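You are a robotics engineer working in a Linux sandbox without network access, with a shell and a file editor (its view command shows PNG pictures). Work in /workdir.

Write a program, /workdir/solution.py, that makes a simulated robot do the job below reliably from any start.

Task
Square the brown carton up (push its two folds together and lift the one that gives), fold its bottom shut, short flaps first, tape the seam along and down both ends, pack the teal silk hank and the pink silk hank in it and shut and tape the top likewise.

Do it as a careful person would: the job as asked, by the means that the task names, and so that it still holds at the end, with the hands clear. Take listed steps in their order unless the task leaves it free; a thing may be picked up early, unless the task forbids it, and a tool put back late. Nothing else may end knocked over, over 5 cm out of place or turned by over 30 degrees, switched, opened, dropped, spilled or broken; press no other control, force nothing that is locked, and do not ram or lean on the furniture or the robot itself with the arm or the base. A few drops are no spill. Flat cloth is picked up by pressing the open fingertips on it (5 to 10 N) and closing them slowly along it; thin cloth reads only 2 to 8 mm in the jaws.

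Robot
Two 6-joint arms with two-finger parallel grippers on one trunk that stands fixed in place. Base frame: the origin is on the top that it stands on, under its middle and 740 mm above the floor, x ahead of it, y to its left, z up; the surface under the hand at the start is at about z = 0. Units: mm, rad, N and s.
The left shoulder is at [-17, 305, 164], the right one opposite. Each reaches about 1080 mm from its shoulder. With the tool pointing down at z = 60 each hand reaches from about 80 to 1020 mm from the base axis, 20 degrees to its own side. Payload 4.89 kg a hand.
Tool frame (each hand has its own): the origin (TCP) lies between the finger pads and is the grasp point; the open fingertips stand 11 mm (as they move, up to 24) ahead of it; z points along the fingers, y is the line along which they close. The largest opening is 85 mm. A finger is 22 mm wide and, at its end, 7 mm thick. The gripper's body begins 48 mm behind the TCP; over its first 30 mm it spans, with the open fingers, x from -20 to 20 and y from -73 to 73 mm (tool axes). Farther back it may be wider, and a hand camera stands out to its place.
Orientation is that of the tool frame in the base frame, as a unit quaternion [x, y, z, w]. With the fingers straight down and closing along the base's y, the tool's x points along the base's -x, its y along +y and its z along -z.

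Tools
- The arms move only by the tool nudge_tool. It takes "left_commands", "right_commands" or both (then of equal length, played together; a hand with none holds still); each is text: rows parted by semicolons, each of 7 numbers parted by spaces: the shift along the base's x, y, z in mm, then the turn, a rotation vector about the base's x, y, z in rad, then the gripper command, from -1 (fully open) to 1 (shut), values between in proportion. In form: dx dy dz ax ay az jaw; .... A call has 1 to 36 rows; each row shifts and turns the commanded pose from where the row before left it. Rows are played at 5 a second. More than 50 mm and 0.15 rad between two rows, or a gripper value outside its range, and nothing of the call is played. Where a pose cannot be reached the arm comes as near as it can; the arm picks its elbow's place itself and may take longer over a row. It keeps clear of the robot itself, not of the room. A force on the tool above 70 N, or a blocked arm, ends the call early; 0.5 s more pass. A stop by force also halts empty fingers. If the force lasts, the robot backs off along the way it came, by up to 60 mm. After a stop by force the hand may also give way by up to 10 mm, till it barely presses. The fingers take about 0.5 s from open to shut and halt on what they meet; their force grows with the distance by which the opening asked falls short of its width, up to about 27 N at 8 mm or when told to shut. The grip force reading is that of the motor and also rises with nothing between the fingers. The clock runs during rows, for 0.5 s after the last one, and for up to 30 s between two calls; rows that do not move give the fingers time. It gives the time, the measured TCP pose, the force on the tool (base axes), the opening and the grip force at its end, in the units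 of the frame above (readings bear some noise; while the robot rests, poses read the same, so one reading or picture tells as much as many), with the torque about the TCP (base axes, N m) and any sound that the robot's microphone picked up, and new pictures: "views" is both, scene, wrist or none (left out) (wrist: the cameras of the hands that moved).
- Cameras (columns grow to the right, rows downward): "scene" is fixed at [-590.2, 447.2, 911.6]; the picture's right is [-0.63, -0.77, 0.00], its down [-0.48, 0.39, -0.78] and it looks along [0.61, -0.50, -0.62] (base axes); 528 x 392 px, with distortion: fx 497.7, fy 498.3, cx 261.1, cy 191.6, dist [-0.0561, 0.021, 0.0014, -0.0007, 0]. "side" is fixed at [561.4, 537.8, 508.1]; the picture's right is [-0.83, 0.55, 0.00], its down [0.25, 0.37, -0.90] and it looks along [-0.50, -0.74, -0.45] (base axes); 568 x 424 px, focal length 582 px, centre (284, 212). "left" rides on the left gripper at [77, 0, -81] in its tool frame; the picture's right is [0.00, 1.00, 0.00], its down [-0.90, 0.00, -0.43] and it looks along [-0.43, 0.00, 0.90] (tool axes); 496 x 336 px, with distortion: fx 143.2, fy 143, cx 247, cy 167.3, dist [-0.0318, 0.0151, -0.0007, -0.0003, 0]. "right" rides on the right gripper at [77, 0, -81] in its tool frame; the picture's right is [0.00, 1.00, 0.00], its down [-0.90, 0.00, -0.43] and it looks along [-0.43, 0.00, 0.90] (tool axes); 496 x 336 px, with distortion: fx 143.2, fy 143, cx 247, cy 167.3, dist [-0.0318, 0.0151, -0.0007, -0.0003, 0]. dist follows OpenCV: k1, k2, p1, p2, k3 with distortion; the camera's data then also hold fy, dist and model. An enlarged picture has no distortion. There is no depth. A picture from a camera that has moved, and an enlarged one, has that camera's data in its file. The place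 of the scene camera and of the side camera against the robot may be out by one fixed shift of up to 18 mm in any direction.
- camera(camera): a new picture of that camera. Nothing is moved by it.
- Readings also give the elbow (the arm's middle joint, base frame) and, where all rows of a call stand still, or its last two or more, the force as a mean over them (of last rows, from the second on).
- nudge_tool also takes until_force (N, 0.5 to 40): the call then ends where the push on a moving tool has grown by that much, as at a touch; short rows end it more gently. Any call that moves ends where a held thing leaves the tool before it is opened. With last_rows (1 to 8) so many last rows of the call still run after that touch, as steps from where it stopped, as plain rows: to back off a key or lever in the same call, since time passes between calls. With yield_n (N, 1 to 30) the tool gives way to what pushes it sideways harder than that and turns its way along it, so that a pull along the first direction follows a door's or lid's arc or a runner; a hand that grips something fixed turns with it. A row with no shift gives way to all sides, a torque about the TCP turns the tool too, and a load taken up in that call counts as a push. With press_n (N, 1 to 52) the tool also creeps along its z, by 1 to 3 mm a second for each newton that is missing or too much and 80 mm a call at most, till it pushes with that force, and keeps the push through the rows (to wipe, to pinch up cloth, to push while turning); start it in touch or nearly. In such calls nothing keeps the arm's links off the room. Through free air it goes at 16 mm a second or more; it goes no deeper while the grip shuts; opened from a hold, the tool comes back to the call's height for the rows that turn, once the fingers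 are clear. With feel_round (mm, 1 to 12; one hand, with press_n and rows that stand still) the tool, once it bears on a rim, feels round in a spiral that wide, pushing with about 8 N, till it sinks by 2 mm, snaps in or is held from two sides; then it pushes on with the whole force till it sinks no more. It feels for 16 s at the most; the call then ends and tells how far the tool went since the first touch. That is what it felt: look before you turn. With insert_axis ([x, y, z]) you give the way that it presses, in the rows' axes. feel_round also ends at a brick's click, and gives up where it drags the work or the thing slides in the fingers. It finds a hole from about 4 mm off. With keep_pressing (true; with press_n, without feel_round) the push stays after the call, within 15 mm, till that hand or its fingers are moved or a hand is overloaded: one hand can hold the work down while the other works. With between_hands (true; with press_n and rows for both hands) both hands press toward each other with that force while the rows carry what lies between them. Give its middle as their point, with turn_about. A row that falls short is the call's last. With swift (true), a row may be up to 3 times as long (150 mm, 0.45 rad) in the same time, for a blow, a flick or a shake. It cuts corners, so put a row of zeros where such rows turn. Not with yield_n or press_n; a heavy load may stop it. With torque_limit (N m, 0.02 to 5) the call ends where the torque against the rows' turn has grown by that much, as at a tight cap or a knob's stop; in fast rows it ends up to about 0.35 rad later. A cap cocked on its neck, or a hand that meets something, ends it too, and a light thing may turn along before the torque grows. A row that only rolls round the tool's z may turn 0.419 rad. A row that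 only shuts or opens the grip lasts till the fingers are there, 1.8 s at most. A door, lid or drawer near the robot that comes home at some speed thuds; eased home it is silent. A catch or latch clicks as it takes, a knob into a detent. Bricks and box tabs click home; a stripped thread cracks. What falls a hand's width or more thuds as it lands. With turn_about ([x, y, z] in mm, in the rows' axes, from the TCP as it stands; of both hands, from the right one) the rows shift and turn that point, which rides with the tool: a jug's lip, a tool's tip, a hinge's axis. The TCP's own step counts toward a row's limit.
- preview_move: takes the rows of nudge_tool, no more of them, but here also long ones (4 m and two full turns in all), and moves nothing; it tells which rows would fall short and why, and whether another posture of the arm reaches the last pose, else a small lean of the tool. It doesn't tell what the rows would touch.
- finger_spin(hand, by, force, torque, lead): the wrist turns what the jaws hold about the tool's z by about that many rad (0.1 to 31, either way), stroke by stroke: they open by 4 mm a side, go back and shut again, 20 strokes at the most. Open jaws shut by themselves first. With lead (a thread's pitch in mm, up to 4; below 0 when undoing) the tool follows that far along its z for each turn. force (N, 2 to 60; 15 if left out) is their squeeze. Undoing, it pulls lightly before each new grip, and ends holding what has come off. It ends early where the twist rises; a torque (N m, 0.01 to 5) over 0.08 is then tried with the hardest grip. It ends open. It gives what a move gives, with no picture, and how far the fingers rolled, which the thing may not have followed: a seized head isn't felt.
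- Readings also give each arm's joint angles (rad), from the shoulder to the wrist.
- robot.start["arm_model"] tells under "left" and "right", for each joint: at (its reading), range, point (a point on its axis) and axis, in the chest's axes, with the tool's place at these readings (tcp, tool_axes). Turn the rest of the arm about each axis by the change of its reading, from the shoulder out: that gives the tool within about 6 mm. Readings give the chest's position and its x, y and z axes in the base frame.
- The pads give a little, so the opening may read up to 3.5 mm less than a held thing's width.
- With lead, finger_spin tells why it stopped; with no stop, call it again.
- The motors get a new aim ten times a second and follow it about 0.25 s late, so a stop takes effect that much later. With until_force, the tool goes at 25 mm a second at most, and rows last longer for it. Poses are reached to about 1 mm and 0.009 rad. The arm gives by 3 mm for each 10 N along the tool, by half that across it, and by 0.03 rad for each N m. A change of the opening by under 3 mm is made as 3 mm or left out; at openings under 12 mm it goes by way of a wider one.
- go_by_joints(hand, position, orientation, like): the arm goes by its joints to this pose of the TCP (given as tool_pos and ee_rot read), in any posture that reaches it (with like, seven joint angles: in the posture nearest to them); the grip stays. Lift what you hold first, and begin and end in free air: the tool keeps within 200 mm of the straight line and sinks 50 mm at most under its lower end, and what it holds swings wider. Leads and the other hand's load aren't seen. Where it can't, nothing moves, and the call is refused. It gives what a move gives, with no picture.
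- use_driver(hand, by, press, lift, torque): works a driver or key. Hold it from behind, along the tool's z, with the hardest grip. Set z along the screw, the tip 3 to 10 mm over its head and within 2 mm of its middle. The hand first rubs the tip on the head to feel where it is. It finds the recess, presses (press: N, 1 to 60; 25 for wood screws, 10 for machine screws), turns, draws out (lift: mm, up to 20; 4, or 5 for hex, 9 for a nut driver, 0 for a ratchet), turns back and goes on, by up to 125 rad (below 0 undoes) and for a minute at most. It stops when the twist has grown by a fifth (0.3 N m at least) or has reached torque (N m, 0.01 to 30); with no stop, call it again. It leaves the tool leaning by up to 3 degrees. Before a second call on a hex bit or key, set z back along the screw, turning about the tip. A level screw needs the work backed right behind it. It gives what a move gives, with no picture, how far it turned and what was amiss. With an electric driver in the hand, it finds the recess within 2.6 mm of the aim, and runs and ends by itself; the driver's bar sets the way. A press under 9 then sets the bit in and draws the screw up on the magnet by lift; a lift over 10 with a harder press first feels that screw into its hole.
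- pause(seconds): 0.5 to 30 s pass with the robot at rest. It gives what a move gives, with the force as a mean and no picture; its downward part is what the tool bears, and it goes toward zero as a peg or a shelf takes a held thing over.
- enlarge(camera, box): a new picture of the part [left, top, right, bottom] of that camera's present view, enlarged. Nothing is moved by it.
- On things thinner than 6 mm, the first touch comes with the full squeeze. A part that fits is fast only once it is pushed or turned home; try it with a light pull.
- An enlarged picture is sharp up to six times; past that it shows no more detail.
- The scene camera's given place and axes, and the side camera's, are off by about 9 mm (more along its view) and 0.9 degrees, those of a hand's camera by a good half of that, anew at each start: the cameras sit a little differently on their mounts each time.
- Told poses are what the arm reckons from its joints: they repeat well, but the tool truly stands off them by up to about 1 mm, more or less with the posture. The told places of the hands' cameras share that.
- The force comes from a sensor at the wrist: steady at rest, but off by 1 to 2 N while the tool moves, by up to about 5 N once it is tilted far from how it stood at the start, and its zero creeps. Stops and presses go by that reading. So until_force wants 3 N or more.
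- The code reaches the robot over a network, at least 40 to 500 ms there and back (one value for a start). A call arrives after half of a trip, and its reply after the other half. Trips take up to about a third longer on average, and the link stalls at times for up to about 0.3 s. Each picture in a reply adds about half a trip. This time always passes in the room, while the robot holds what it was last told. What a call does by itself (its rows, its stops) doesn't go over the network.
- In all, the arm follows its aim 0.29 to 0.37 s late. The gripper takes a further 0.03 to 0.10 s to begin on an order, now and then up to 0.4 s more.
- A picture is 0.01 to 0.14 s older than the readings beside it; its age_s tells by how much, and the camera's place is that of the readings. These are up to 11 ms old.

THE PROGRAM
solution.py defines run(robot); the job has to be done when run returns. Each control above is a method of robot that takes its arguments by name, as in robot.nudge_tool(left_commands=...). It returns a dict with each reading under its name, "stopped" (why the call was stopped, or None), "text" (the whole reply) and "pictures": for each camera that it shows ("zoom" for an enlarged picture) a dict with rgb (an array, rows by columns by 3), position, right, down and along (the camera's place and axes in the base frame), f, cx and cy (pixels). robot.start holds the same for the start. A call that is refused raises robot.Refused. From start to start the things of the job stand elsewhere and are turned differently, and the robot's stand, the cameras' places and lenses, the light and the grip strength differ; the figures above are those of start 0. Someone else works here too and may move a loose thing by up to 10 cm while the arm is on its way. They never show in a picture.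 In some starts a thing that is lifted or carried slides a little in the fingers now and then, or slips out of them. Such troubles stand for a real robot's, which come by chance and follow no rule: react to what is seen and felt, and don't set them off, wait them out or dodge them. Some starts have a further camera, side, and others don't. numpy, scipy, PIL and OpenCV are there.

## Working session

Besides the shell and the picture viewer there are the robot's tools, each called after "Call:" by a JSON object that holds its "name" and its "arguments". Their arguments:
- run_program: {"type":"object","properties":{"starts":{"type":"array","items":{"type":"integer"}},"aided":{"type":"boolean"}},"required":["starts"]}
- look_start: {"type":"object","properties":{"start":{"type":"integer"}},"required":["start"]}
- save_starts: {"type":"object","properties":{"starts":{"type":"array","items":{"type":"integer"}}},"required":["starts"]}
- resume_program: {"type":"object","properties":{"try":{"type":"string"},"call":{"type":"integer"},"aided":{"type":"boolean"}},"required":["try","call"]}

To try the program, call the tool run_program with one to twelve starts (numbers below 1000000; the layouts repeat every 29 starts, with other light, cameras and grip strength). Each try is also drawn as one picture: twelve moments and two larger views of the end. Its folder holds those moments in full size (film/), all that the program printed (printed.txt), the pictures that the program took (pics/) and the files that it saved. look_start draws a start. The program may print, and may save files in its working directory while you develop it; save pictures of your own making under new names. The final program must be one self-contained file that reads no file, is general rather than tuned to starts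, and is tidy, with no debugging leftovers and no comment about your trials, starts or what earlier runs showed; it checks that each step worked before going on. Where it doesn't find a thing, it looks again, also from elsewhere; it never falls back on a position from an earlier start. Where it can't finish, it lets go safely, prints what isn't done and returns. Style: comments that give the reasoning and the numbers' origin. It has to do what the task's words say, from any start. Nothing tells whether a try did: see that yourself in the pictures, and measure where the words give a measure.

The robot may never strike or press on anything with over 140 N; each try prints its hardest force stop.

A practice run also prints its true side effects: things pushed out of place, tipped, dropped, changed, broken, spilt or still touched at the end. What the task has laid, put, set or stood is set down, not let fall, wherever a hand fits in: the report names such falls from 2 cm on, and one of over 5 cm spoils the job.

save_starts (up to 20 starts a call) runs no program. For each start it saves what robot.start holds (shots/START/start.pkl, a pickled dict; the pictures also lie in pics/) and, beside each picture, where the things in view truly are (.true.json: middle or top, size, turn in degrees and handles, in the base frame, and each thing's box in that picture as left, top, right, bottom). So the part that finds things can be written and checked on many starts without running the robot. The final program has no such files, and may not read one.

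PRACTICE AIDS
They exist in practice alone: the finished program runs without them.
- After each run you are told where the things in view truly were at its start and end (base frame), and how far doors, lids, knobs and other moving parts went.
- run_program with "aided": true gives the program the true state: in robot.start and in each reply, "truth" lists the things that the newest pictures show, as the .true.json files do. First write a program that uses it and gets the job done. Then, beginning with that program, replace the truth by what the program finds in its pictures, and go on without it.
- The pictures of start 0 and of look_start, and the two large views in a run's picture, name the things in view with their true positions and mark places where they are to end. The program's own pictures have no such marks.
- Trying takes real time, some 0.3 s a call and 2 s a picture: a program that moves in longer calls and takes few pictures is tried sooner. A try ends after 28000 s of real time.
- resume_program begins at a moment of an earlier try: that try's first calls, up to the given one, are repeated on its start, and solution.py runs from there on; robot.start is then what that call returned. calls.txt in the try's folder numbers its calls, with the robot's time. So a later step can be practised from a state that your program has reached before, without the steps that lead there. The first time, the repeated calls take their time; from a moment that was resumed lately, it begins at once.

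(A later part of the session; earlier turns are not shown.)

Call:
{"name": "run_program", "arguments": {"starts": [104,105,106,107,108,109,110,111,112,113], "aided": true}}

```text
start 104: the program ran to its end; ended at 769 s after 360 calls; force stops 0; side effects: none; picture: runs/074_start104/film.png
truly, at the start (base frame, mm): brown carton middle [116.0, -170.0, 2.0], turned -111.0 degrees; teal silk hank middle [244.0, 153.0, 27.0], turned -73.0 degrees; brown carton inside top [79.0, -156.0, 79.0], turned -111.0 degrees; pink silk hank middle [162.0, 128.0, 27.0], turned -73.0 degrees; carton leaflet middle [490.0, -206.0, 133.0], turned -86.0 degrees; red tape gun middle [228.0, -606.0, 29.0], turned 2.0 degrees; order board middle [203.0, 140.0, 3.0], turned -163.0 degrees; blue towel middle [290.0, 366.0, 26.0], its own corners [[234.0, 280.0, 9.0], [267.0, 335.0, 1.0], [325.0, 450.0, 1.0], [230.0, 330.0, 14.0]], 16% lying open
truly, at the end (base frame, mm): brown carton middle [223.0, -187.0, 47.0], turned 180.0 degrees; teal silk hank middle [253.0, -110.0, 27.0], turned -90.0 degrees; brown carton inside top [223.0, -110.0, 8.0], turned 180.0 degrees; pink silk hank middle [193.0, -109.0, 27.0], turned 90.0 degrees; carton leaflet middle [495.0, -210.0, 133.0], turned -87.0 degrees; blue towel middle [288.0, 371.0, 18.0], its own corners [[220.0, 285.0, 10.0], [267.0, 335.0, 1.0], [326.0, 451.0, 1.0], [203.0, 354.0, 1.0]], 20% lying open; order board middle [203.0, 140.0, 3.0], turned -163.0 degrees; brown carton left top flap middle [296.0, -111.0, 89.0], turned to 90.0 degrees (shut 90.0, open 0.0)
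truly, parts that move: brown carton back top flap turns from 90 (shut) to 0 (open) degrees: 0 at the start, -67.3 to 90.3 on the way, 90.3 at the end; brown carton front top flap turns from 90 (shut) to 0 (open) degrees: 0 at the start, -70 to 90.3 on the way, 90.3 at the end; brown carton left top flap turns from 90 (shut) to 0 (open) degrees: 0 at the start, 0 to 155.5 on the way, 90 at the end; brown carton back wall turns from 90 (shut) to 0 (open) degrees: 178 at the start, 45.2 to 178 on the way, 90.7 at the end; brown carton left wall turns from 90 (shut) to 0 (open) degrees: 2 at the start, 2 to 134.8 on the way, 89.3 at the end; brown carton left bottom flap turns from 90 (shut) to 0 (open) degrees: 0 at the start, 0 to 160.2 on the way, 89.7 at the end; brown carton front bottom flap turns from 90 (shut) to 0 (open) degrees: 0 at the start, 0 to 90.3 on the way, 90 at the end; brown carton back bottom flap turns from 90 (shut) to 0 (open) degrees: 0 at the start, 0 to 90.3 on the way, 90 at the end

start 105: the program ran to its end; ended at 898 s after 466 calls; force stops 0; side effects: none; picture: runs/074_start105/film.png
truly, at the start (base frame, mm): brown carton middle [150.0, -186.0, 2.0], turned -70.0 degrees; teal silk hank middle [228.0, 84.0, 27.0], turned 3.0 degrees; brown carton inside top [113.0, -200.0, 79.0], turned -70.0 degrees; pink silk hank middle [232.0, -2.0, 27.0], turned 3.0 degrees; carton leaflet middle [475.0, -203.0, 133.0], turned -83.0 degrees; red tape gun middle [178.0, -561.0, 29.0], turned 7.0 degrees; order board middle [230.0, 41.0, 3.0], turned -87.0 degrees; brown carton left top flap middle [213.0, -126.0, 8.0], turned to 0.0 degrees (shut 90.0, open 0.0); brown carton front top flap middle [229.0,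 -158.0, 2.0], turned to 0.0 degrees (shut 90.0, open 0.0); brown carton right top flap middle [288.0, -333.0, 4.0], turned to -0.0 degrees (shut 90.0, open 0.0); brown carton back top flap middle [280.0, -298.0, 11.0], turned to 0.0 degrees (shut 90.0, open 0.0); brown carton right wall middle [213.0, -360.0, 4.0], turned to 2.0 degrees (shut 90.0, open 0.0); brown carton left wall middle [138.0, -153.0, 8.0], turned to 2.0 degrees (shut 90.0, open 0.0); brown carton back wall middle [201.0, -327.0, 11.0], turned to 178.0 degrees (shut 90.0, open 0.0)
truly, at the end (base frame, mm): brown carton middle [224.0, -227.0, 47.0], turned -180.0 degrees; teal silk hank middle [253.0, -148.0, 27.0], turned 91.0 degrees; brown carton inside top [224.0, -150.0, 8.0], turned -180.0 degrees; pink silk hank middle [192.0, -149.0, 28.0], turned 91.0 degrees; carton leaflet middle [479.0, -205.0, 133.0], turned -84.0 degrees; blue towel middle [288.0, 370.0, 19.0], its own corners [[218.0, 286.0, 11.0], [267.0, 335.0, 1.0], [327.0, 451.0, 1.0], [207.0, 351.0, 1.0]], 20% lying open; brown carton left top flap middle [297.0, -150.0, 89.0], turned to 90.0 degrees (shut 90.0, open 0.0); brown carton left wall middle [335.0, -149.0, 47.0], turned to 89.5 degrees (shut 90.0, open 0.0); brown carton front top flap middle [224.0, -189.0, 93.0], turned to 90.3 degrees (shut 90.0, open 0.0)
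truly, parts that move: brown carton left top flap turns from 90 (shut) to 0 (open) degrees: 0 at the start, -0.2 to 159.5 on the way, 90 at the end; brown carton front top flap turns from 90 (shut) to 0 (open) degrees: 0 at the start, -70.1 to 90.3 on the way, 90.3 at the end; brown carton right top flap turns from 90 (shut) to 0 (open) degrees: -0 at the start, -0 to 158.7 on the way, 90 at the end; brown carton back top flap turns from 90 (shut) to 0 (open) degrees: 0 at the start, -64 to 90.3 on the way, 90.3 at the end; brown carton right wall turns from 90 (shut) to 0 (open) degrees: 2 at the start, 2 to 135 on the way, 89.5 at the end; brown carton left wall turns from 90 (shut) to 0 (open) degrees: 2 at the start, 2 to 135 on the way, 89.5 at the end; brown carton back wall turns from 90 (shut) to 0 (open) degrees: 178 at the start, 45 to 178 on the way, 90.5 at the end; brown carton back bottom flap turns from 90 (shut) to 0 (open) degrees: 0 at the start, -0.9 to 90.3 on the way, 90 at the end

start 106: the program ran to its end; ended at 910 s after 372 calls; force stops 0; side effects: none; picture: runs/074_start106/film.png
truly, at the start (base frame, mm): brown carton middle [167.0, -210.0, 2.0], turned -123.0 degrees; teal silk hank middle [252.0, 123.0, 27.0], turned -61.0 degrees; brown carton inside top [134.0, -189.0, 79.0], turned -123.0 degrees; pink silk hank middle [176.0, 82.0, 27.0], turned -61.0 degrees; carton leaflet middle [488.0, -194.0, 133.0], turned -88.0 degrees; order board middle [214.0, 102.0, 3.0], turned -151.0 degrees; brown carton front top flap middle [238.0, -255.0, 2.0], turned to 0.0 degrees (shut 90.0, open 0.0); brown carton left top flap middle [254.0, -223.0, 8.0], turned to 0.0 degrees (shut 90.0, open 0.0); brown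 carton back top flap middle [157.0, -382.0, 11.0], turned to 0.0 degrees (shut 90.0, open 0.0); red tape gun middle [131.0, -615.0, 29.0], turned 23.0 degrees
truly, at the end (base frame, mm): brown carton middle [255.0, -227.0, 47.0], turned 180.0 degrees; teal silk hank middle [284.0, -149.0, 27.0], turned -89.0 degrees; brown carton inside top [255.0, -150.0, 8.0], turned 180.0 degrees; pink silk hank middle [226.0, -147.0, 27.0], turned -90.0 degrees; carton leaflet middle [491.0, -192.0, 133.0], turned -89.0 degrees; blue towel middle [289.0, 371.0, 18.0], its own corners [[219.0, 286.0, 11.0], [267.0, 335.0, 1.0], [326.0, 451.0, 1.0], [206.0, 355.0, 1.0]], 20% lying open; brown carton left top flap middle [328.0, -151.0, 89.0], turned to 90.0 degrees (shut 90.0, open 0.0); brown carton front top flap middle [255.0, -189.0, 93.0], turned to 90.3 degrees (shut 90.0, open 0.0); brown carton left wall middle [366.0, -151.0, 47.0], turned to 89.1 degrees (shut 90.0, open 0.0); order board middle [214.0, 102.0, 3.0], turned -151.0 degrees
truly, parts that move: brown carton front top flap turns from 90 (shut) to 0 (open) degrees: 0 at the start, -69.4 to 90.3 on the way, 90.3 at the end; brown carton left top flap turns from 90 (shut) to 0 (open) degrees: 0 at the start, 0 to 159.4 on the way, 90 at the end; brown carton back top flap turns from 90 (shut) to 0 (open) degrees: 0 at the start, -64.3 to 90.3 on the way, 90.3 at the end; brown carton left wall turns from 90 (shut) to 0 (open) degrees: 2 at the start, 2 to 134.8 on the way, 89.1 at the end; brown carton back wall turns from 90 (shut) to 0 (open) degrees: 178 at the start, 45.2 to 178 on the way, 90.9 at the end; brown carton left bottom flap turns from 90 (shut) to 0 (open) degrees: 0 at the start, 0 to 158.3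 on the way, 89.7 at the end; brown carton front bottom flap turns from 90 (shut) to 0 (open) degrees: 0 at the start, 0 to 90.3 on the way, 90 at the end; brown carton back bottom flap turns from 90 (shut) to 0 (open) degrees: 0 at the start, 0 to 90.3 on the way, 90 at the end

start 107: the program ran to its end; ended at 827 s after 382 calls; force stops 0; side effects: none; picture: runs/074_start107/film.png
truly, at the start (base frame, mm): brown carton middle [138.0, -182.0, 2.0], turned -83.0 degrees; teal silk hank middle [231.0, 94.0, 27.0], turned -125.0 degrees; brown carton inside top [98.0, -187.0, 79.0], turned -83.0 degrees; pink silk hank middle [160.0, 144.0, 27.0], turned -125.0 degrees; carton leaflet middle [501.0, -244.0, 133.0], turned -108.0 degrees; red tape gun middle [202.0, -604.0, 29.0], turned -6.0 degrees; brown carton back top flap middle [238.0, -322.0, 11.0], turned to 0.0 degrees (shut 90.0, open 0.0)
truly, at the end (base frame, mm): brown carton middle [263.0, -216.0, 47.0], turned -180.0 degrees; teal silk hank middle [293.0, -138.0, 27.0], turned -89.0 degrees; brown carton inside top [263.0, -139.0, 8.0], turned -180.0 degrees; pink silk hank middle [233.0, -138.0, 28.0], turned -89.0 degrees; carton leaflet middle [505.0, -243.0, 133.0], turned -108.0 degrees; blue towel middle [288.0, 371.0, 18.0], its own corners [[219.0, 285.0, 11.0], [267.0, 335.0, 1.0], [326.0, 451.0, 1.0], [203.0, 357.0, 1.0]], 20% lying open; brown carton left top flap middle [336.0, -139.0, 89.0], turned to 90.0 degrees (shut 90.0, open 0.0); brown carton front top flap middle [263.0, -178.0, 93.0], turned to 90.3 degrees (shut 90.0, open 0.0); brown carton left wall middle [374.0, -139.0, 47.0], turned to 89.4 degrees (shut 90.0, open 0.0); order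 board middle [196.0, 119.0, 3.0], turned 145.0 degrees
truly, parts that move: brown carton back top flap turns from 90 (shut) to 0 (open) degrees: 0 at the start, -64 to 90.3 on the way, 90.3 at the end; brown carton back wall turns from 90 (shut) to 0 (open) degrees: 178 at the start, 45.1 to 178 on the way, 90.6 at the end; brown carton front top flap turns from 90 (shut) to 0 (open) degrees: 0 at the start, -69.3 to 90.3 on the way, 90.3 at the end; brown carton left top flap turns from 90 (shut) to 0 (open) degrees: 0 at the start, 0 to 158.1 on the way, 90 at the end; brown carton right bottom flap turns from 90 (shut) to 0 (open) degrees: -0 at the start, -0 to 153.4 on the way, 89.7 at the end; brown carton back bottom flap turns from 90 (shut) to 0 (open) degrees: 0 at the start, 0 to 90.3 on the way, 90 at the end; brown carton left wall turns from 90 (shut) to 0 (open) degrees: 2 at the start, 2 to 134.9 on the way, 89.4 at the end; brown carton front bottom flap turns from 90 (shut) to 0 (open) degrees: 0 at the start, 0 to 90.3 on the way, 90 at the end

start 108: the program ran to its end; ended at 868 s after 379 calls; force stops 0; side effects: none; picture: runs/074_start108/film.png
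truly, at the start (base frame, mm): brown carton middle [189.0, -143.0, 2.0], turned -83.0 degrees; teal silk hank middle [179.0, 101.0, 27.0], turned 107.0 degrees; brown carton inside top [149.0, -147.0, 79.0], turned -83.0 degrees; pink silk hank middle [262.0, 126.0, 27.0], turned 107.0 degrees; carton leaflet middle [463.0, -268.0, 133.0], turned -80.0 degrees; brown carton back top flap middle [289.0, -282.0, 11.0], turned to 0.0 degrees (shut 90.0, open 0.0); brown carton back wall middle [206.0, -291.0, 11.0], turned to 178.0 degrees (shut 90.0, open 0.0); brown carton front top flap middle [272.0, -133.0, 2.0], turned to 0.0 degrees (shut 90.0, open 0.0); brown carton left top flap middle [264.0, -98.0, 8.0], turned to 0.0 degrees (shut 90.0, open 0.0); brown carton left wall middle [184.0, -108.0, 8.0], turned to 2.0 degrees (shut 90.0, open 0.0); brown carton back bottom flap middle [123.0, -301.0, 11.0], turned to 0.0 degrees (shut 90.0, open 0.0); order board middle [221.0, 114.0, 3.0], turned 17.0 degrees
truly, at the end (base frame, mm): brown carton middle [203.0, -216.0, 47.0], turned 180.0 degrees; teal silk hank middle [232.0, -137.0, 27.0], turned 91.0 degrees; brown carton inside top [203.0, -139.0, 8.0], turned 180.0 degrees; pink silk hank middle [172.0, -136.0, 27.0], turned 91.0 degrees; carton leaflet middle [467.0, -268.0, 133.0], turned -81.0 degrees; blue towel middle [289.0, 371.0, 18.0], its own corners [[221.0, 285.0, 10.0], [267.0, 335.0, 1.0], [326.0, 451.0, 1.0], [206.0, 354.0, 1.0]], 19% lying open; brown carton left top flap middle [276.0, -140.0, 89.0], turned to 90.0 degrees (shut 90.0, open 0.0); order board middle [221.0, 114.0, 3.0], turned 17.0 degrees
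truly, parts that move: brown carton back top flap turns from 90 (shut) to 0 (open) degrees: 0 at the start, -64.6 to 90.3 on the way, 90.3 at the end; brown carton back wall turns from 90 (shut) to 0 (open) degrees: 178 at the start, 45.1 to 178 on the way, 91.3 at the end; brown carton front top flap turns from 90 (shut) to 0 (open) degrees: 0 at the start, -70.4 to 90.3 on the way, 90.3 at the end; brown carton left top flap turns from 90 (shut) to 0 (open) degrees: 0 at the start, 0 to 159.4 on the way, 90 at the end; brown carton left wall turns from 90 (shut) to 0 (open) degrees: 2 at the start, 2 to 134.9 on the way, 88.7 at the end; brown carton back bottom flap turns from 90 (shut) to 0 (open) degrees: 0 at the start, 0 to 90.3 on the way, 90 at the end; brown carton left bottom flap turns from 90 (shut) to 0 (open) degrees: 0 at the start, 0 to 158.4 on the way, 89.7 at the end; brown carton front bottom flap turns from 90 (shut) to 0 (open) degrees: 0 at the start, 0 to 90.3 on the way, 90 at the end

start 109: the program ran to its end; ended at 913 s after 381 calls; force stops 0; side effects: none; picture: runs/074_start109/film.png
truly, at the start (base frame, mm): brown carton middle [172.0, -151.0, 2.0], turned -84.0 degrees; teal silk hank middle [165.0, 100.0, 27.0], turned 119.0 degrees; brown carton inside top [132.0, -156.0, 79.0], turned -84.0 degrees; pink silk hank middle [240.0, 141.0, 27.0], turned 119.0 degrees; carton leaflet middle [501.0, -191.0, 133.0], turned -91.0 degrees; brown carton back top flap middle [271.0, -291.0, 11.0], turned to 0.0 degrees (shut 90.0, open 0.0); brown carton front top flap middle [255.0, -142.0, 2.0], turned to 0.0 degrees (shut 90.0, open 0.0); brown carton back wall middle [188.0, -300.0, 11.0], turned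 to 178.0 degrees (shut 90.0, open 0.0); brown carton right wall middle [192.0, -335.0, 4.0], turned to 2.0 degrees (shut 90.0, open 0.0); brown carton left top flap middle [247.0, -108.0, 8.0], turned to 0.0 degrees (shut 90.0, open 0.0); brown carton left wall middle [168.0, -116.0, 8.0], turned to 2.0 degrees (shut 90.0, open 0.0)
truly, at the end (base frame, mm): brown carton middle [222.0, -208.0, 47.0], turned 179.0 degrees; teal silk hank middle [252.0, -131.0, 27.0], turned 90.0 degrees; brown carton inside top [223.0, -131.0, 8.0], turned 179.0 degrees; pink silk hank middle [191.0, -130.0, 28.0], turned 90.0 degrees; carton leaflet middle [503.0, -191.0, 133.0], turned -91.0 degrees; blue towel middle [288.0, 371.0, 18.0], its own corners [[218.0, 287.0, 11.0], [267.0, 335.0, 1.0], [326.0, 451.0, 1.0], [205.0, 354.0, 1.0]], 20% lying open; brown carton left top flap middle [295.0, -132.0, 89.0], turned to 90.0 degrees (shut 90.0, open 0.0); order board middle [202.0, 121.0, 3.0], turned 29.0 degrees; brown carton left wall middle [333.0, -132.0, 47.0], turned to 88.9 degrees (shut 90.0, open 0.0)
truly, parts that move: brown carton back top flap turns from 90 (shut) to 0 (open) degrees: 0 at the start, -68.8 to 90.3 on the way, 90.3 at the end; brown carton front top flap turns from 90 (shut) to 0 (open) degrees: 0 at the start, -64 to 90.3 on the way, 90.3 at the end; brown carton back wall turns from 90 (shut) to 0 (open) degrees: 178 at the start, 45.2 to 178 on the way, 91.1 at the end; brown carton right wall turns from 90 (shut) to 0 (open) degrees: 2 at the start, 2 to 134.8 on the way, 88.9 at the end; brown carton left top flap turns from 90 (shut) to 0 (open) degrees: 0 at the start, 0 to 161.8 on the way, 90 at the end; brown carton left wall turns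 from 90 (shut) to 0 (open) degrees: 2 at the start, 2 to 134.8 on the way, 88.9 at the end; brown carton back bottom flap turns from 90 (shut) to 0 (open) degrees: 0 at the start, 0 to 90.3 on the way, 90 at the end; brown carton left bottom flap turns from 90 (shut) to 0 (open) degrees: 0 at the start, 0 to 159.5 on the way, 89.7 at the end

start 110: the program ran to its end; ended at 416 s after 238 calls; force stops 0; side effects: none; picture: runs/074_start110/film.png
truly, at the start (base frame, mm): brown carton middle [105.0, -209.0, 2.0], turned -91.0 degrees; teal silk hank middle [192.0, 159.0, 27.0], turned 33.0 degrees; brown carton inside top [66.0, -208.0, 79.0], turned -91.0 degrees; pink silk hank middle [238.0, 86.0, 27.0], turned 33.0 degrees; carton leaflet middle [459.0, -255.0, 133.0], turned -84.0 degrees; red tape gun middle [200.0, -591.0, 29.0], turned -3.0 degrees; brown carton left top flap middle [186.0, -175.0, 8.0], turned to 0.0 degrees (shut 90.0, open 0.0); brown carton right top flap middle [181.0, -395.0, 4.0], turned to -0.0 degrees (shut 90.0, open 0.0); brown carton front top flap middle [189.0, -211.0, 2.0], turned to 0.0 degrees (shut 90.0, open 0.0); order board middle [215.0, 122.0, 3.0], turned -57.0 degrees; brown carton back top flap middle [186.0, -360.0, 11.0], turned to 0.0 degrees (shut 90.0, open 0.0)
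truly, at the end (base frame, mm): brown carton middle [105.0, -209.0, 2.0], turned -91.0 degrees; teal silk hank middle [192.0, 159.0, 27.0], turned 33.0 degrees; brown carton inside top [66.0, -208.0, 79.0], turned -91.0 degrees; pink silk hank middle [238.0, 86.0, 27.0], turned 33.0 degrees; blue towel middle [290.0, 366.0, 26.0], its own corners [[234.0, 280.0, 9.0], [267.0, 335.0, 1.0], [325.0, 450.0, 1.0], [230.0, 330.0, 14.0]], 16% lying open; carton leaflet middle [625.0, 324.0, 133.0], turned -91.0 degrees; order board middle [215.0, 122.0, 3.0], turned -57.0 degrees
truly, parts that move: brown carton left top flap turns from 90 (shut) to 0 (open) degrees: 0 at the start, 0 to 0 on the way, 0 at the end; brown carton right top flap turns from 90 (shut) to 0 (open) degrees: -0 at the start, -0 to -0 on the way, -0 at the end; brown carton front top flap turns from 90 (shut) to 0 (open) degrees: 0 at the start, 0 to 0 on the way, 0 at the end; brown carton back top flap turns from 90 (shut) to 0 (open) degrees: 0 at the start, 0 to 0 on the way, 0 at the end; brown carton back wall turns from 90 (shut) to 0 (open) degrees: 178 at the start, 178 to 178 on the way, 178 at the end

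start 111: the program ran to its end; ended at 769 s after 358 calls; force stops 0; side effects: none; picture: runs/074_start111/film.png
truly, at the start (base frame, mm): brown carton middle [187.0, -170.0, 2.0], turned -81.0 degrees; teal silk hank middle [233.0, 33.0, 27.0], turned -173.0 degrees; brown carton inside top [148.0, -176.0, 79.0], turned -81.0 degrees; pink silk hank middle [223.0, 119.0, 27.0], turned -173.0 degrees; carton leaflet middle [458.0, -186.0, 133.0], turned -90.0 degrees; brown carton back top flap middle [294.0, -304.0, 11.0], turned to 0.0 degrees (shut 90.0, open 0.0); brown carton back wall middle [212.0, -318.0, 11.0], turned to 178.0 degrees (shut 90.0, open 0.0); red tape gun middle [115.0, -617.0, 29.0], turned 10.0 degrees; brown carton back bottom flap middle [129.0, -332.0, 11.0], turned to 0.0 degrees (shut 90.0, open 0.0); order board middle [228.0, 76.0, 3.0], turned 97.0 degrees
truly, at the end (base frame, mm): brown carton middle [222.0, -215.0, 47.0], turned 180.0 degrees; teal silk hank middle [253.0, -139.0, 27.0], turned -90.0 degrees; brown carton inside top [223.0, -138.0, 8.0], turned 180.0 degrees; pink silk hank middle [192.0, -137.0, 28.0], turned -90.0 degrees; carton leaflet middle [460.0, -187.0, 133.0], turned -90.0 degrees; blue towel middle [288.0, 371.0, 18.0], its own corners [[219.0, 286.0, 11.0], [267.0, 335.0, 1.0], [326.0, 451.0, 1.0], [206.0, 353.0, 1.0]], 20% lying open; brown carton left top flap middle [296.0, -139.0, 89.0], turned to 90.0 degrees (shut 90.0, open 0.0); brown carton left wall middle [334.0, -139.0, 47.0], turned to 89.4 degrees (shut 90.0, open 0.0); brown carton front top flap middle [223.0, -177.0, 93.0], turned to 90.3 degrees (shut 90.0, open 0.0)
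truly, parts that move: brown carton back top flap turns from 90 (shut) to 0 (open) degrees: 0 at the start, -66.9 to 90.3 on the way, 90.3 at the end; brown carton back wall turns from 90 (shut) to 0 (open) degrees: 178 at the start, 45.2 to 178 on the way, 90.6 at the end; brown carton back bottom flap turns from 90 (shut) to 0 (open) degrees: 0 at the start, 0 to 90.3 on the way, 90 at the end; brown carton front top flap turns from 90 (shut) to 0 (open) degrees: 0 at the start, -71.2 to 90.3 on the way, 90.3 at the end; brown carton left top flap turns from 90 (shut) to 0 (open) degrees: 0 at the start, 0 to 156.9 on the way, 90 at the end; brown carton left wall turns from 90 (shut) to 0 (open) degrees: 2 at the start, 2 to 134.8 on the way, 89.4 at the end; brown carton front bottom flap turns from 90 (shut) to 0 (open) degrees: 0 at the start, 0 to 90.3 on the way, 90 at the end; brown carton left bottom flap turns from 90 (shut) to 0 (open) degrees: 0 at the start, 0 to 156.8 on the way, 89.7 at the end

start 112: the program ran to its end; ended at 755 s after 370 calls; force stops 0; side effects: none; picture: runs/074_start112/film.png
truly, at the start (base frame, mm): brown carton middle [155.0, -172.0, 2.0], turned -85.0 degrees; teal silk hank middle [233.0, 85.0, 27.0], turned -91.0 degrees; brown carton inside top [116.0, -176.0, 79.0], turned -85.0 degrees; pink silk hank middle [147.0, 87.0, 27.0], turned -91.0 degrees; carton leaflet middle [482.0, -247.0, 133.0], turned -78.0 degrees; brown carton left top flap middle [231.0, -130.0, 8.0], turned to 0.0 degrees (shut 90.0, open 0.0); brown carton front top flap middle [239.0, -164.0, 2.0], turned to 0.0 degrees (shut 90.0, open 0.0)
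truly, at the end (base frame, mm): brown carton middle [205.0, -207.0, 47.0], turned -179.0 degrees; teal silk hank middle [231.0, -130.0, 27.0], turned -89.0 degrees; brown carton inside top [204.0, -130.0, 8.0], turned -179.0 degrees; pink silk hank middle [173.0, -128.0, 28.0], turned -89.0 degrees; carton leaflet middle [483.0, -241.0, 133.0], turned -79.0 degrees; blue towel middle [289.0, 370.0, 19.0], its own corners [[228.0, 282.0, 7.0], [267.0, 335.0, 1.0], [327.0, 451.0, 1.0], [207.0, 351.0, 1.0]], 20% lying open; brown carton left top flap middle [277.0, -128.0, 89.0], turned to 90.0 degrees (shut 90.0, open 0.0)
truly, parts that move: brown carton left top flap turns from 90 (shut) to 0 (open) degrees: 0 at the start, 0 to 159 on the way, 90 at the end; brown carton front top flap turns from 90 (shut) to 0 (open) degrees: 0 at the start, -68.5 to 90.3 on the way, 90.3 at the end; brown carton back top flap turns from 90 (shut) to 0 (open) degrees: 0 at the start, -69.8 to 90.3 on the way, 90.3 at the end; brown carton back wall turns from 90 (shut) to 0 (open) degrees: 178 at the start, 45.2 to 178 on the way, 90.4 at the end; brown carton back bottom flap turns from 90 (shut) to 0 (open) degrees: 0 at the start, 0 to 90.3 on the way, 90 at the end; brown carton left wall turns from 90 (shut) to 0 (open) degrees: 2 at the start, 2 to 134.8 on the way, 89.6 at the end; brown carton left bottom flap turns from 90 (shut) to 0 (open) degrees: 0 at the start, 0 to 156.9 on the way, 89.7 at the end; brown carton front bottom flap turns from 90 (shut) to 0 (open) degrees: 0 at the start, 0 to 90.3 on the way, 90 at the end

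start 113: the program ran to its end; ended at 1143 s after 478 calls; force stops 0; side effects: none; picture: runs/074_start113/film.png
truly, at the start (base frame, mm): brown carton middle [152.0, -126.0, 2.0], turned -108.0 degrees; teal silk hank middle [143.0, 122.0, 27.0], turned 86.0 degrees; brown carton inside top [114.0, -114.0, 79.0], turned -108.0 degrees; pink silk hank middle [229.0, 116.0, 27.0], turned 86.0 degrees; carton leaflet middle [495.0, -242.0, 133.0], turned -89.0 degrees; blue towel middle [290.0, 366.0, 26.0], its own corners [[234.0, 280.0, 9.0], [267.0, 335.0, 1.0], [325.0, 450.0, 1.0], [230.0, 330.0, 14.0]], 16% lying open
truly, at the end (base frame, mm): brown carton middle [236.0, -201.0, 47.0], turned -178.0 degrees; teal silk hank middle [263.0, -118.0, 27.0], turned -87.0 degrees; brown carton inside top [234.0, -124.0, 8.0], turned -178.0 degrees; pink silk hank middle [204.0, -122.0, 27.0], turned 93.0 degrees; carton leaflet middle [497.0, -242.0, 133.0], turned -90.0 degrees; blue towel middle [288.0, 371.0, 19.0], its own corners [[225.0, 283.0, 7.0], [267.0, 335.0, 1.0], [326.0, 451.0, 1.0], [206.0, 352.0, 1.0]], 20% lying open; brown carton left top flap middle [306.0, -122.0, 89.0], turned to 90.0 degrees (shut 90.0, open 0.0); brown carton front top flap middle [235.0, -162.0, 93.0], turned to 90.3 degrees (shut 90.0, open 0.0)
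truly, parts that move: brown carton back top flap turns from 90 (shut) to 0 (open) degrees: 0 at the start, -63.1 to 90.3 on the way, 90.3 at the end; brown carton front top flap turns from 90 (shut) to 0 (open) degrees: 0 at the start, -69 to 90.3 on the way, 90.3 at the end; brown carton left top flap turns from 90 (shut) to 0 (open) degrees: 0 at the start, 0 to 161.8 on the way, 90 at the end; brown carton back wall turns from 90 (shut) to 0 (open) degrees: 178 at the start, 45.1 to 178 on the way, 90.8 at the end; brown carton left wall turns from 90 (shut) to 0 (open) degrees: 2 at the start, 2 to 134.9 on the way, 89.2 at the end; brown carton left bottom flap turns from 90 (shut) to 0 (open) degrees: 0 at the start, 0 to 157.8 on the way, 89.7 at the end; brown carton front bottom flap turns from 90 (shut) to 0 (open) degrees: 0 at the start, 0 to 90.3 on the way, 90 at the end; brown carton back bottom flap turns from 90 (shut) to 0 (open) degrees: 0 at the start, 0 to 90.3 on the way, 90 at the end
```

```bash
cd /workdir/src; W=150 ./show
```

```text
== runs/074_start104
0#1 1#19 2#36 3#111 4#131 5#174 6#208 7#254 8#278 9#307 10#325 11#343
END 360 769s 
== runs/074_start105
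0#1
  look#19 NONE teal hank [274, 119, -125, 32, 0, 3] err[45.6, 34.6, 51.6] s0.41/0.31 d7.1 
  look#22 NONE teal hank [660, 165, -110, 27, 0, 1] err[432.0, 81.0, 67.0] s0.00/0.00 d774.6 
  look#25 NONE teal hank [700, 5, -90, 27, 0, 1] err[472.0, -79.0, 87.0] s0.00/0.00 d774.6 
  look#43 NONE teal hank [282, 109, -145, 32, -1, 2] err[54.0, 24.5, 32.5] s0.42/0.31 d6.6 
  TROUBLE#43 Trouble('the teal hank is nowhere to be seen') [('survey', 1278)]
  look#63 NONE teal hank [280, 112, -139, 31, -1, 2] err[51.9, 27.9, 38.3] s0.42/0.30 d6.6 
  look#66 NONE teal hank [660, 165, -110, 27, 0, 1] err[432.0, 81.0, 67.0] s0.00/0.00 d774.6 
  look#69 NONE teal hank [700, 5, -90, 27, 0, 1] err[472.0, -79.0, 87.0] s0.00/0.00 d774.6 
  look#91  LEAFLET [473, -204, -83] err[-1.5, -1.4, -0.4] s0.60/0.56 d0.3  1#91 2#108 3#183 4#204
  grip#232 [-200.2   32.     1.7   44.1]
  grip#235 [-200.    31.9    2.2   43.5] 5#247 6#293 7#350 8#374
  grip#388 [-204.5   32.3    1.5   42.1]
  grip#391 [-204.6   31.6    1.6   42. ] 9#403 10#422 11#440
  near#447 NONE LEAFLET [624, 326, -90] err[1.3, 0.8, 1.0] s1.00/1.00 d316.2 
  TROUBLE#447 Trouble('the leaflet has moved') [('slide_leaflet', 1291)]
  near#456 NONE LEAFLET [624, 325, -90] err[1.4, 0.5, 1.0] s1.00/1.00 d316.2 
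END 466 898s 
== runs/074_start106
0#1 1#19 2#36 3#110 4#130
  grip#158 [-200.9   32.9    2.    45.5]
  grip#161 [-201.5   32.8    1.2   45.5] 5#173 6#219 7#265 8#289
  grip#304 [-201.1   33.1    1.9   45.2]
  grip#307 [-201.4   32.5    1.6   44.8] 9#319 10#337 11#355
END 372 910s 
== runs/074_start107
0#1 1#19 2#35 3#111 4#132
  grip#160 [-199.8   33.    -0.    45.9]
  grip#163 [-200.3   32.2    1.4   45.1] 5#175 6#222 7#267 8#291
  grip#305 [-198.9   33.6    2.2   47.7]
  grip#308 [-199.1   33.     3.    47.2] 9#320 10#338 11#356
  near#363 NONE LEAFLET [628, 323, -90] err[2.0, -0.5, 0.6] s1.00/1.00 d316.2 
  TROUBLE#363 Trouble('the leaflet has moved') [('slide_leaflet', 1291)]
  near#372 NONE LEAFLET [628, 324, -90] err[1.9, -0.4, 0.5] s1.00/1.00 d316.2 
END 382 827s 
== runs/074_start108
0#1 1#19 2#35 3#108 4#129 5#172 6#219 7#265 8#289 9#318 10#336 11#353
  near#360 NONE LEAFLET [626, 326, -90] err[2.4, -0.3, 0.0] s1.00/1.00 d316.2 
  TROUBLE#360 Trouble('the leaflet has moved') [('slide_leaflet', 1291)]
  near#369 NONE LEAFLET [627, 326, -90] err[2.8, -0.2, 0.0] s1.00/1.00 d316.2 
END 379 868s 
== runs/074_start109
0#1 1#19
  look#36  LEAFLET [619, 323, -90] err[-5.5, -0.8, 1.1] s0.91/0.88 d1.0  2#36 3#109 4#130 5#173
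  look#185  ON_END [460, 9, -1] err[-0.6, 4.0, -0.5] s0.85/0.58 d0.4  6#219 7#265 8#289 9#319 10#337 11#355
  near#362 NONE LEAFLET [622, 326, -90] err[-1.6, 1.7, 1.2] s1.00/1.00 d316.2 
  TROUBLE#362 Trouble('the leaflet has moved') [('slide_leaflet', 1291)]
  near#371 NONE LEAFLET [622, 326, -90] err[-1.7, 1.6, 1.1] s1.00/1.00 d316.2 
END 381 913s 
== runs/074_start110
0#1
  look#19  LEAFLET [459, -254, -84] err[-0.3, 1.1, 0.1] s0.61/0.61 d0.3  1#19
  look#23 NONE LEAFLET [412, -132, -96] err[-47.0, 123.0, -11.9] s0.00/0.00 d774.6 
  look#27 NONE LEAFLET [432, -284, -210] err[-27.0, -29.0, 54.1] s0.00/0.00 d774.6 
  look#45  LEAFLET [459, -254, -84] err[-0.3, 1.1, 0.1] s0.60/0.60 d0.3 
  look#49 NONE LEAFLET [404, -132, -98] err[-55.0, 123.0, -13.9] s0.00/0.00 d774.6 
  near#52 NONE LEAFLET [459, -254, -84] err[-0.3, 1.1, 0.1] s0.00/0.00 d774.6 
  TROUBLE#52 Trouble('the leaflet has moved') [('slide_leaflet', 1291)]
  look#58 NONE LEAFLET [400, -136, -96] err[-59.0, 119.0, -11.9] s0.00/0.00 d774.6 
  look#62 NONE LEAFLET [428, -284, -212] err[-31.0, -29.0, 52.1] s0.00/0.00 d774.6 
  look#80  LEAFLET [459, -254, -84] err[-0.4, 0.9, 0.2] s0.61/0.61 d0.3 
  look#84 NONE LEAFLET [404, -132, -96] err[-54.5, 122.6, -12.1] s0.00/0.00 d483.0 
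  near#87 NONE LEAFLET [459, -254, -84] err[-0.4, 0.9, 0.2] s0.00/0.00 d774.6 
  look#97 NONE LEAFLET [476, 220, -5] err[-148.9, -103.6, 85.9] s0.02/0.00 d316.4 
  look#101 NONE LEAFLET [443, 293, -2] err[-182.1, -31.1, 88.9] s0.05/0.02 d90.8 
  look#119 NONE LEAFLET [393, 52, -145] err[-231.6, -271.8, -54.0] s0.04/0.03 d1.3 
  TROUBLE#119 Trouble('the leaflet is nowhere to be seen') [('slide_leaflet', 1286)]
  look#126 NONE LEAFLET [336, 225, -5] err[-289.0, -99.1, 85.8] s0.02/0.02 d46.4 
  look#130 NONE LEAFLET [485, 298, 13] err[-139.8, -26.0, -75.7] s0.10/0.07 d12.6 
  look#148 NONE LEAFLET [395, 50, -146] err[-230.1, -273.9, -55.1] s0.04/0.03 d3.0 
  TROUBLE#148 Trouble('the leaflet is nowhere to be seen') [('slide_leaflet', 1286)]
  look#155 NONE LEAFLET [480, 241, 5] err[-144.6, -83.2, -83.5] s0.00/0.00 d484.3 
  look#159 NONE LEAFLET [546, 257, 12] err[-79.3, -67.4, -77.1] s0.06/0.05 d238.6 
  look#177 NONE LEAFLET [405, 26, -148] err[-219.7, -297.7, -57.3] s0.10/0.09 d1.6 
  TROUBLE#177 Trouble('the leaflet is nowhere to be seen') [('slide_leaflet', 1286)]
  look#184 NONE LEAFLET [479, 217, -7] err[-146.3, -106.5, 84.1] s0.04/0.03 d316.3 
  look#188 NONE LEAFLET [545, 260, 13] err[-79.6, -64.3, -76.1] s0.06/0.05 d213.7 
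  look#206 NONE LEAFLET [406, 30, -148] err[-219.1, -294.4, -57.2] s0.10/0.08 d1.8 
  TROUBLE#206 Trouble('the leaflet is nowhere to be seen') [('slide_leaflet', 1286)]
  look#213 NONE LEAFLET [477, 219, -4] err[-148.1, -105.1, 87.1] s0.04/0.03 d11.8 
  look#217 NONE LEAFLET [486, 255, -2] err[-139.5, -69.3, 88.5] s0.06/0.05 d354.2 
  look#235 NONE LEAFLET [404, 25, -148] err[-220.5, -299.4, -56.9] s0.11/0.09 d1.3 
  TROUBLE#235 Trouble('the leaflet is nowhere to be seen') [('slide_leaflet', 1286)]
Could not move the leaflet aside: the leaflet is nowhere to be seen. Not done: move the leaflet aside, square the carton up, fold the bottom shut, tap
Not done: put the leaflet back, as the unfinished carton is in its way.
END 238 416s 
== runs/074_start111
0#1 1#19
  look#36  LEAFLET [617, 323, -90] err[-4.6, -4.7, 1.2] s0.89/0.85 d1.1  2#36 3#110 4#131
  grip#158 [-202.    32.5    2.2   44.6]
  grip#161 [-202.3   32.2    2.5   44.2] 5#173 6#207 7#252 8#276
  grip#290 [-200.5   32.9    1.7   44.3]
  grip#293 [-199.8   32.     1.2   44.3] 9#305 10#323 11#341
END 358 768s 
== runs/074_start112
0#1 1#19
  look#23  LEAFLET [478, -242, -78] err[-4.4, 5.0, -0.3] s0.89/0.86 d0.4 
  look#36  LEAFLET [618, 316, -90] err[-6.2, -2.2, 1.0] s0.93/0.87 d1.0  2#36 3#111 4#132
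  grip#160 [-201.8   33.1    0.5   44.9]
  grip#163 [-201.8   32.2    0.6   44.5] 5#175 6#209
  look#213  teal hank [229, 86, -91, 32, 2, 4] err[-4.3, 1.3, -0.4] s0.80/0.60 d0.5  7#255 8#279
  grip#293 [-201.6   32.9    1.    44.2]
  grip#296 [-201.1   32.3    0.2   44. ] 9#308 10#326 11#344
  near#351 NONE LEAFLET [622, 317, -90] err[-1.8, -1.2, 0.7] s1.00/1.00 d316.2 
  TROUBLE#351 Trouble('the leaflet has moved') [('slide_leaflet', 1291)]
  near#360 NONE LEAFLET [622, 317, -90] err[-2.0, -0.9, 0.6] s1.00/1.00 d316.2 
END 370 755s 
== runs/074_start113
0#1 1#19 2#35
  look#110  BOTTOM.open [461, 7, 1, 89, 2, -2, 7, 7] err[1.4, 4.8, 1.0] s0.99/0.89 d0.3 lbf=8 rbf=6 3#110
  look#120  BOTTOM.short_in [461, 6, 1, 90, 2, -2, 86, 87] err[1.1, 4.4, 0.2] s1.00/0.87 d0.4 lbf=86 4#131
  grip#159 [-196.9   31.8    0.7   43.3]
  grip#162 [-197.3   31.7    1.1   43.1] 5#174 6#220 7#265 8#289
  grip#358 [-196.7   31.8    3.1   38.9] 9#425 10#443 11#461
END 478 1143s 
09:49:12
```

```bash
cd /workdir && ls && ls src && wc -l src/*.py && cat mk fin && ls | grep -i run; ls tries 2>/dev/null | tail -30
```

```text
__pycache__
bak
dev
mont.py
pics
runs
shots
solution.py
src
start0
dev.py
dev2.py
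dr
drall
drop.py
dry.py
e.py
ed.py
fg.py
fin
hp.py
mk
off.py
offs.py
p1_base.py
p2_cam.py
p3_see.py
p4_cell.py
p5_job.py
plan.py
replay.py
show
sv.py
vw.py
    84 src/dev.py
    72 src/dev2.py
    67 src/drop.py
    31 src/dry.py
     1 src/e.py
     8 src/ed.py
     4 src/fg.py
    18 src/hp.py
    53 src/off.py
     8 src/offs.py
   384 src/p1_base.py
   102 src/p2_cam.py
   461 src/p3_see.py
   228 src/p4_cell.py
   663 src/p5_job.py
    18 src/plan.py
    14 src/replay.py
    14 src/sv.py
     7 src/vw.py
  2237 totalcat: mk: No such file or directory
cat: fin: No such file or directory
```

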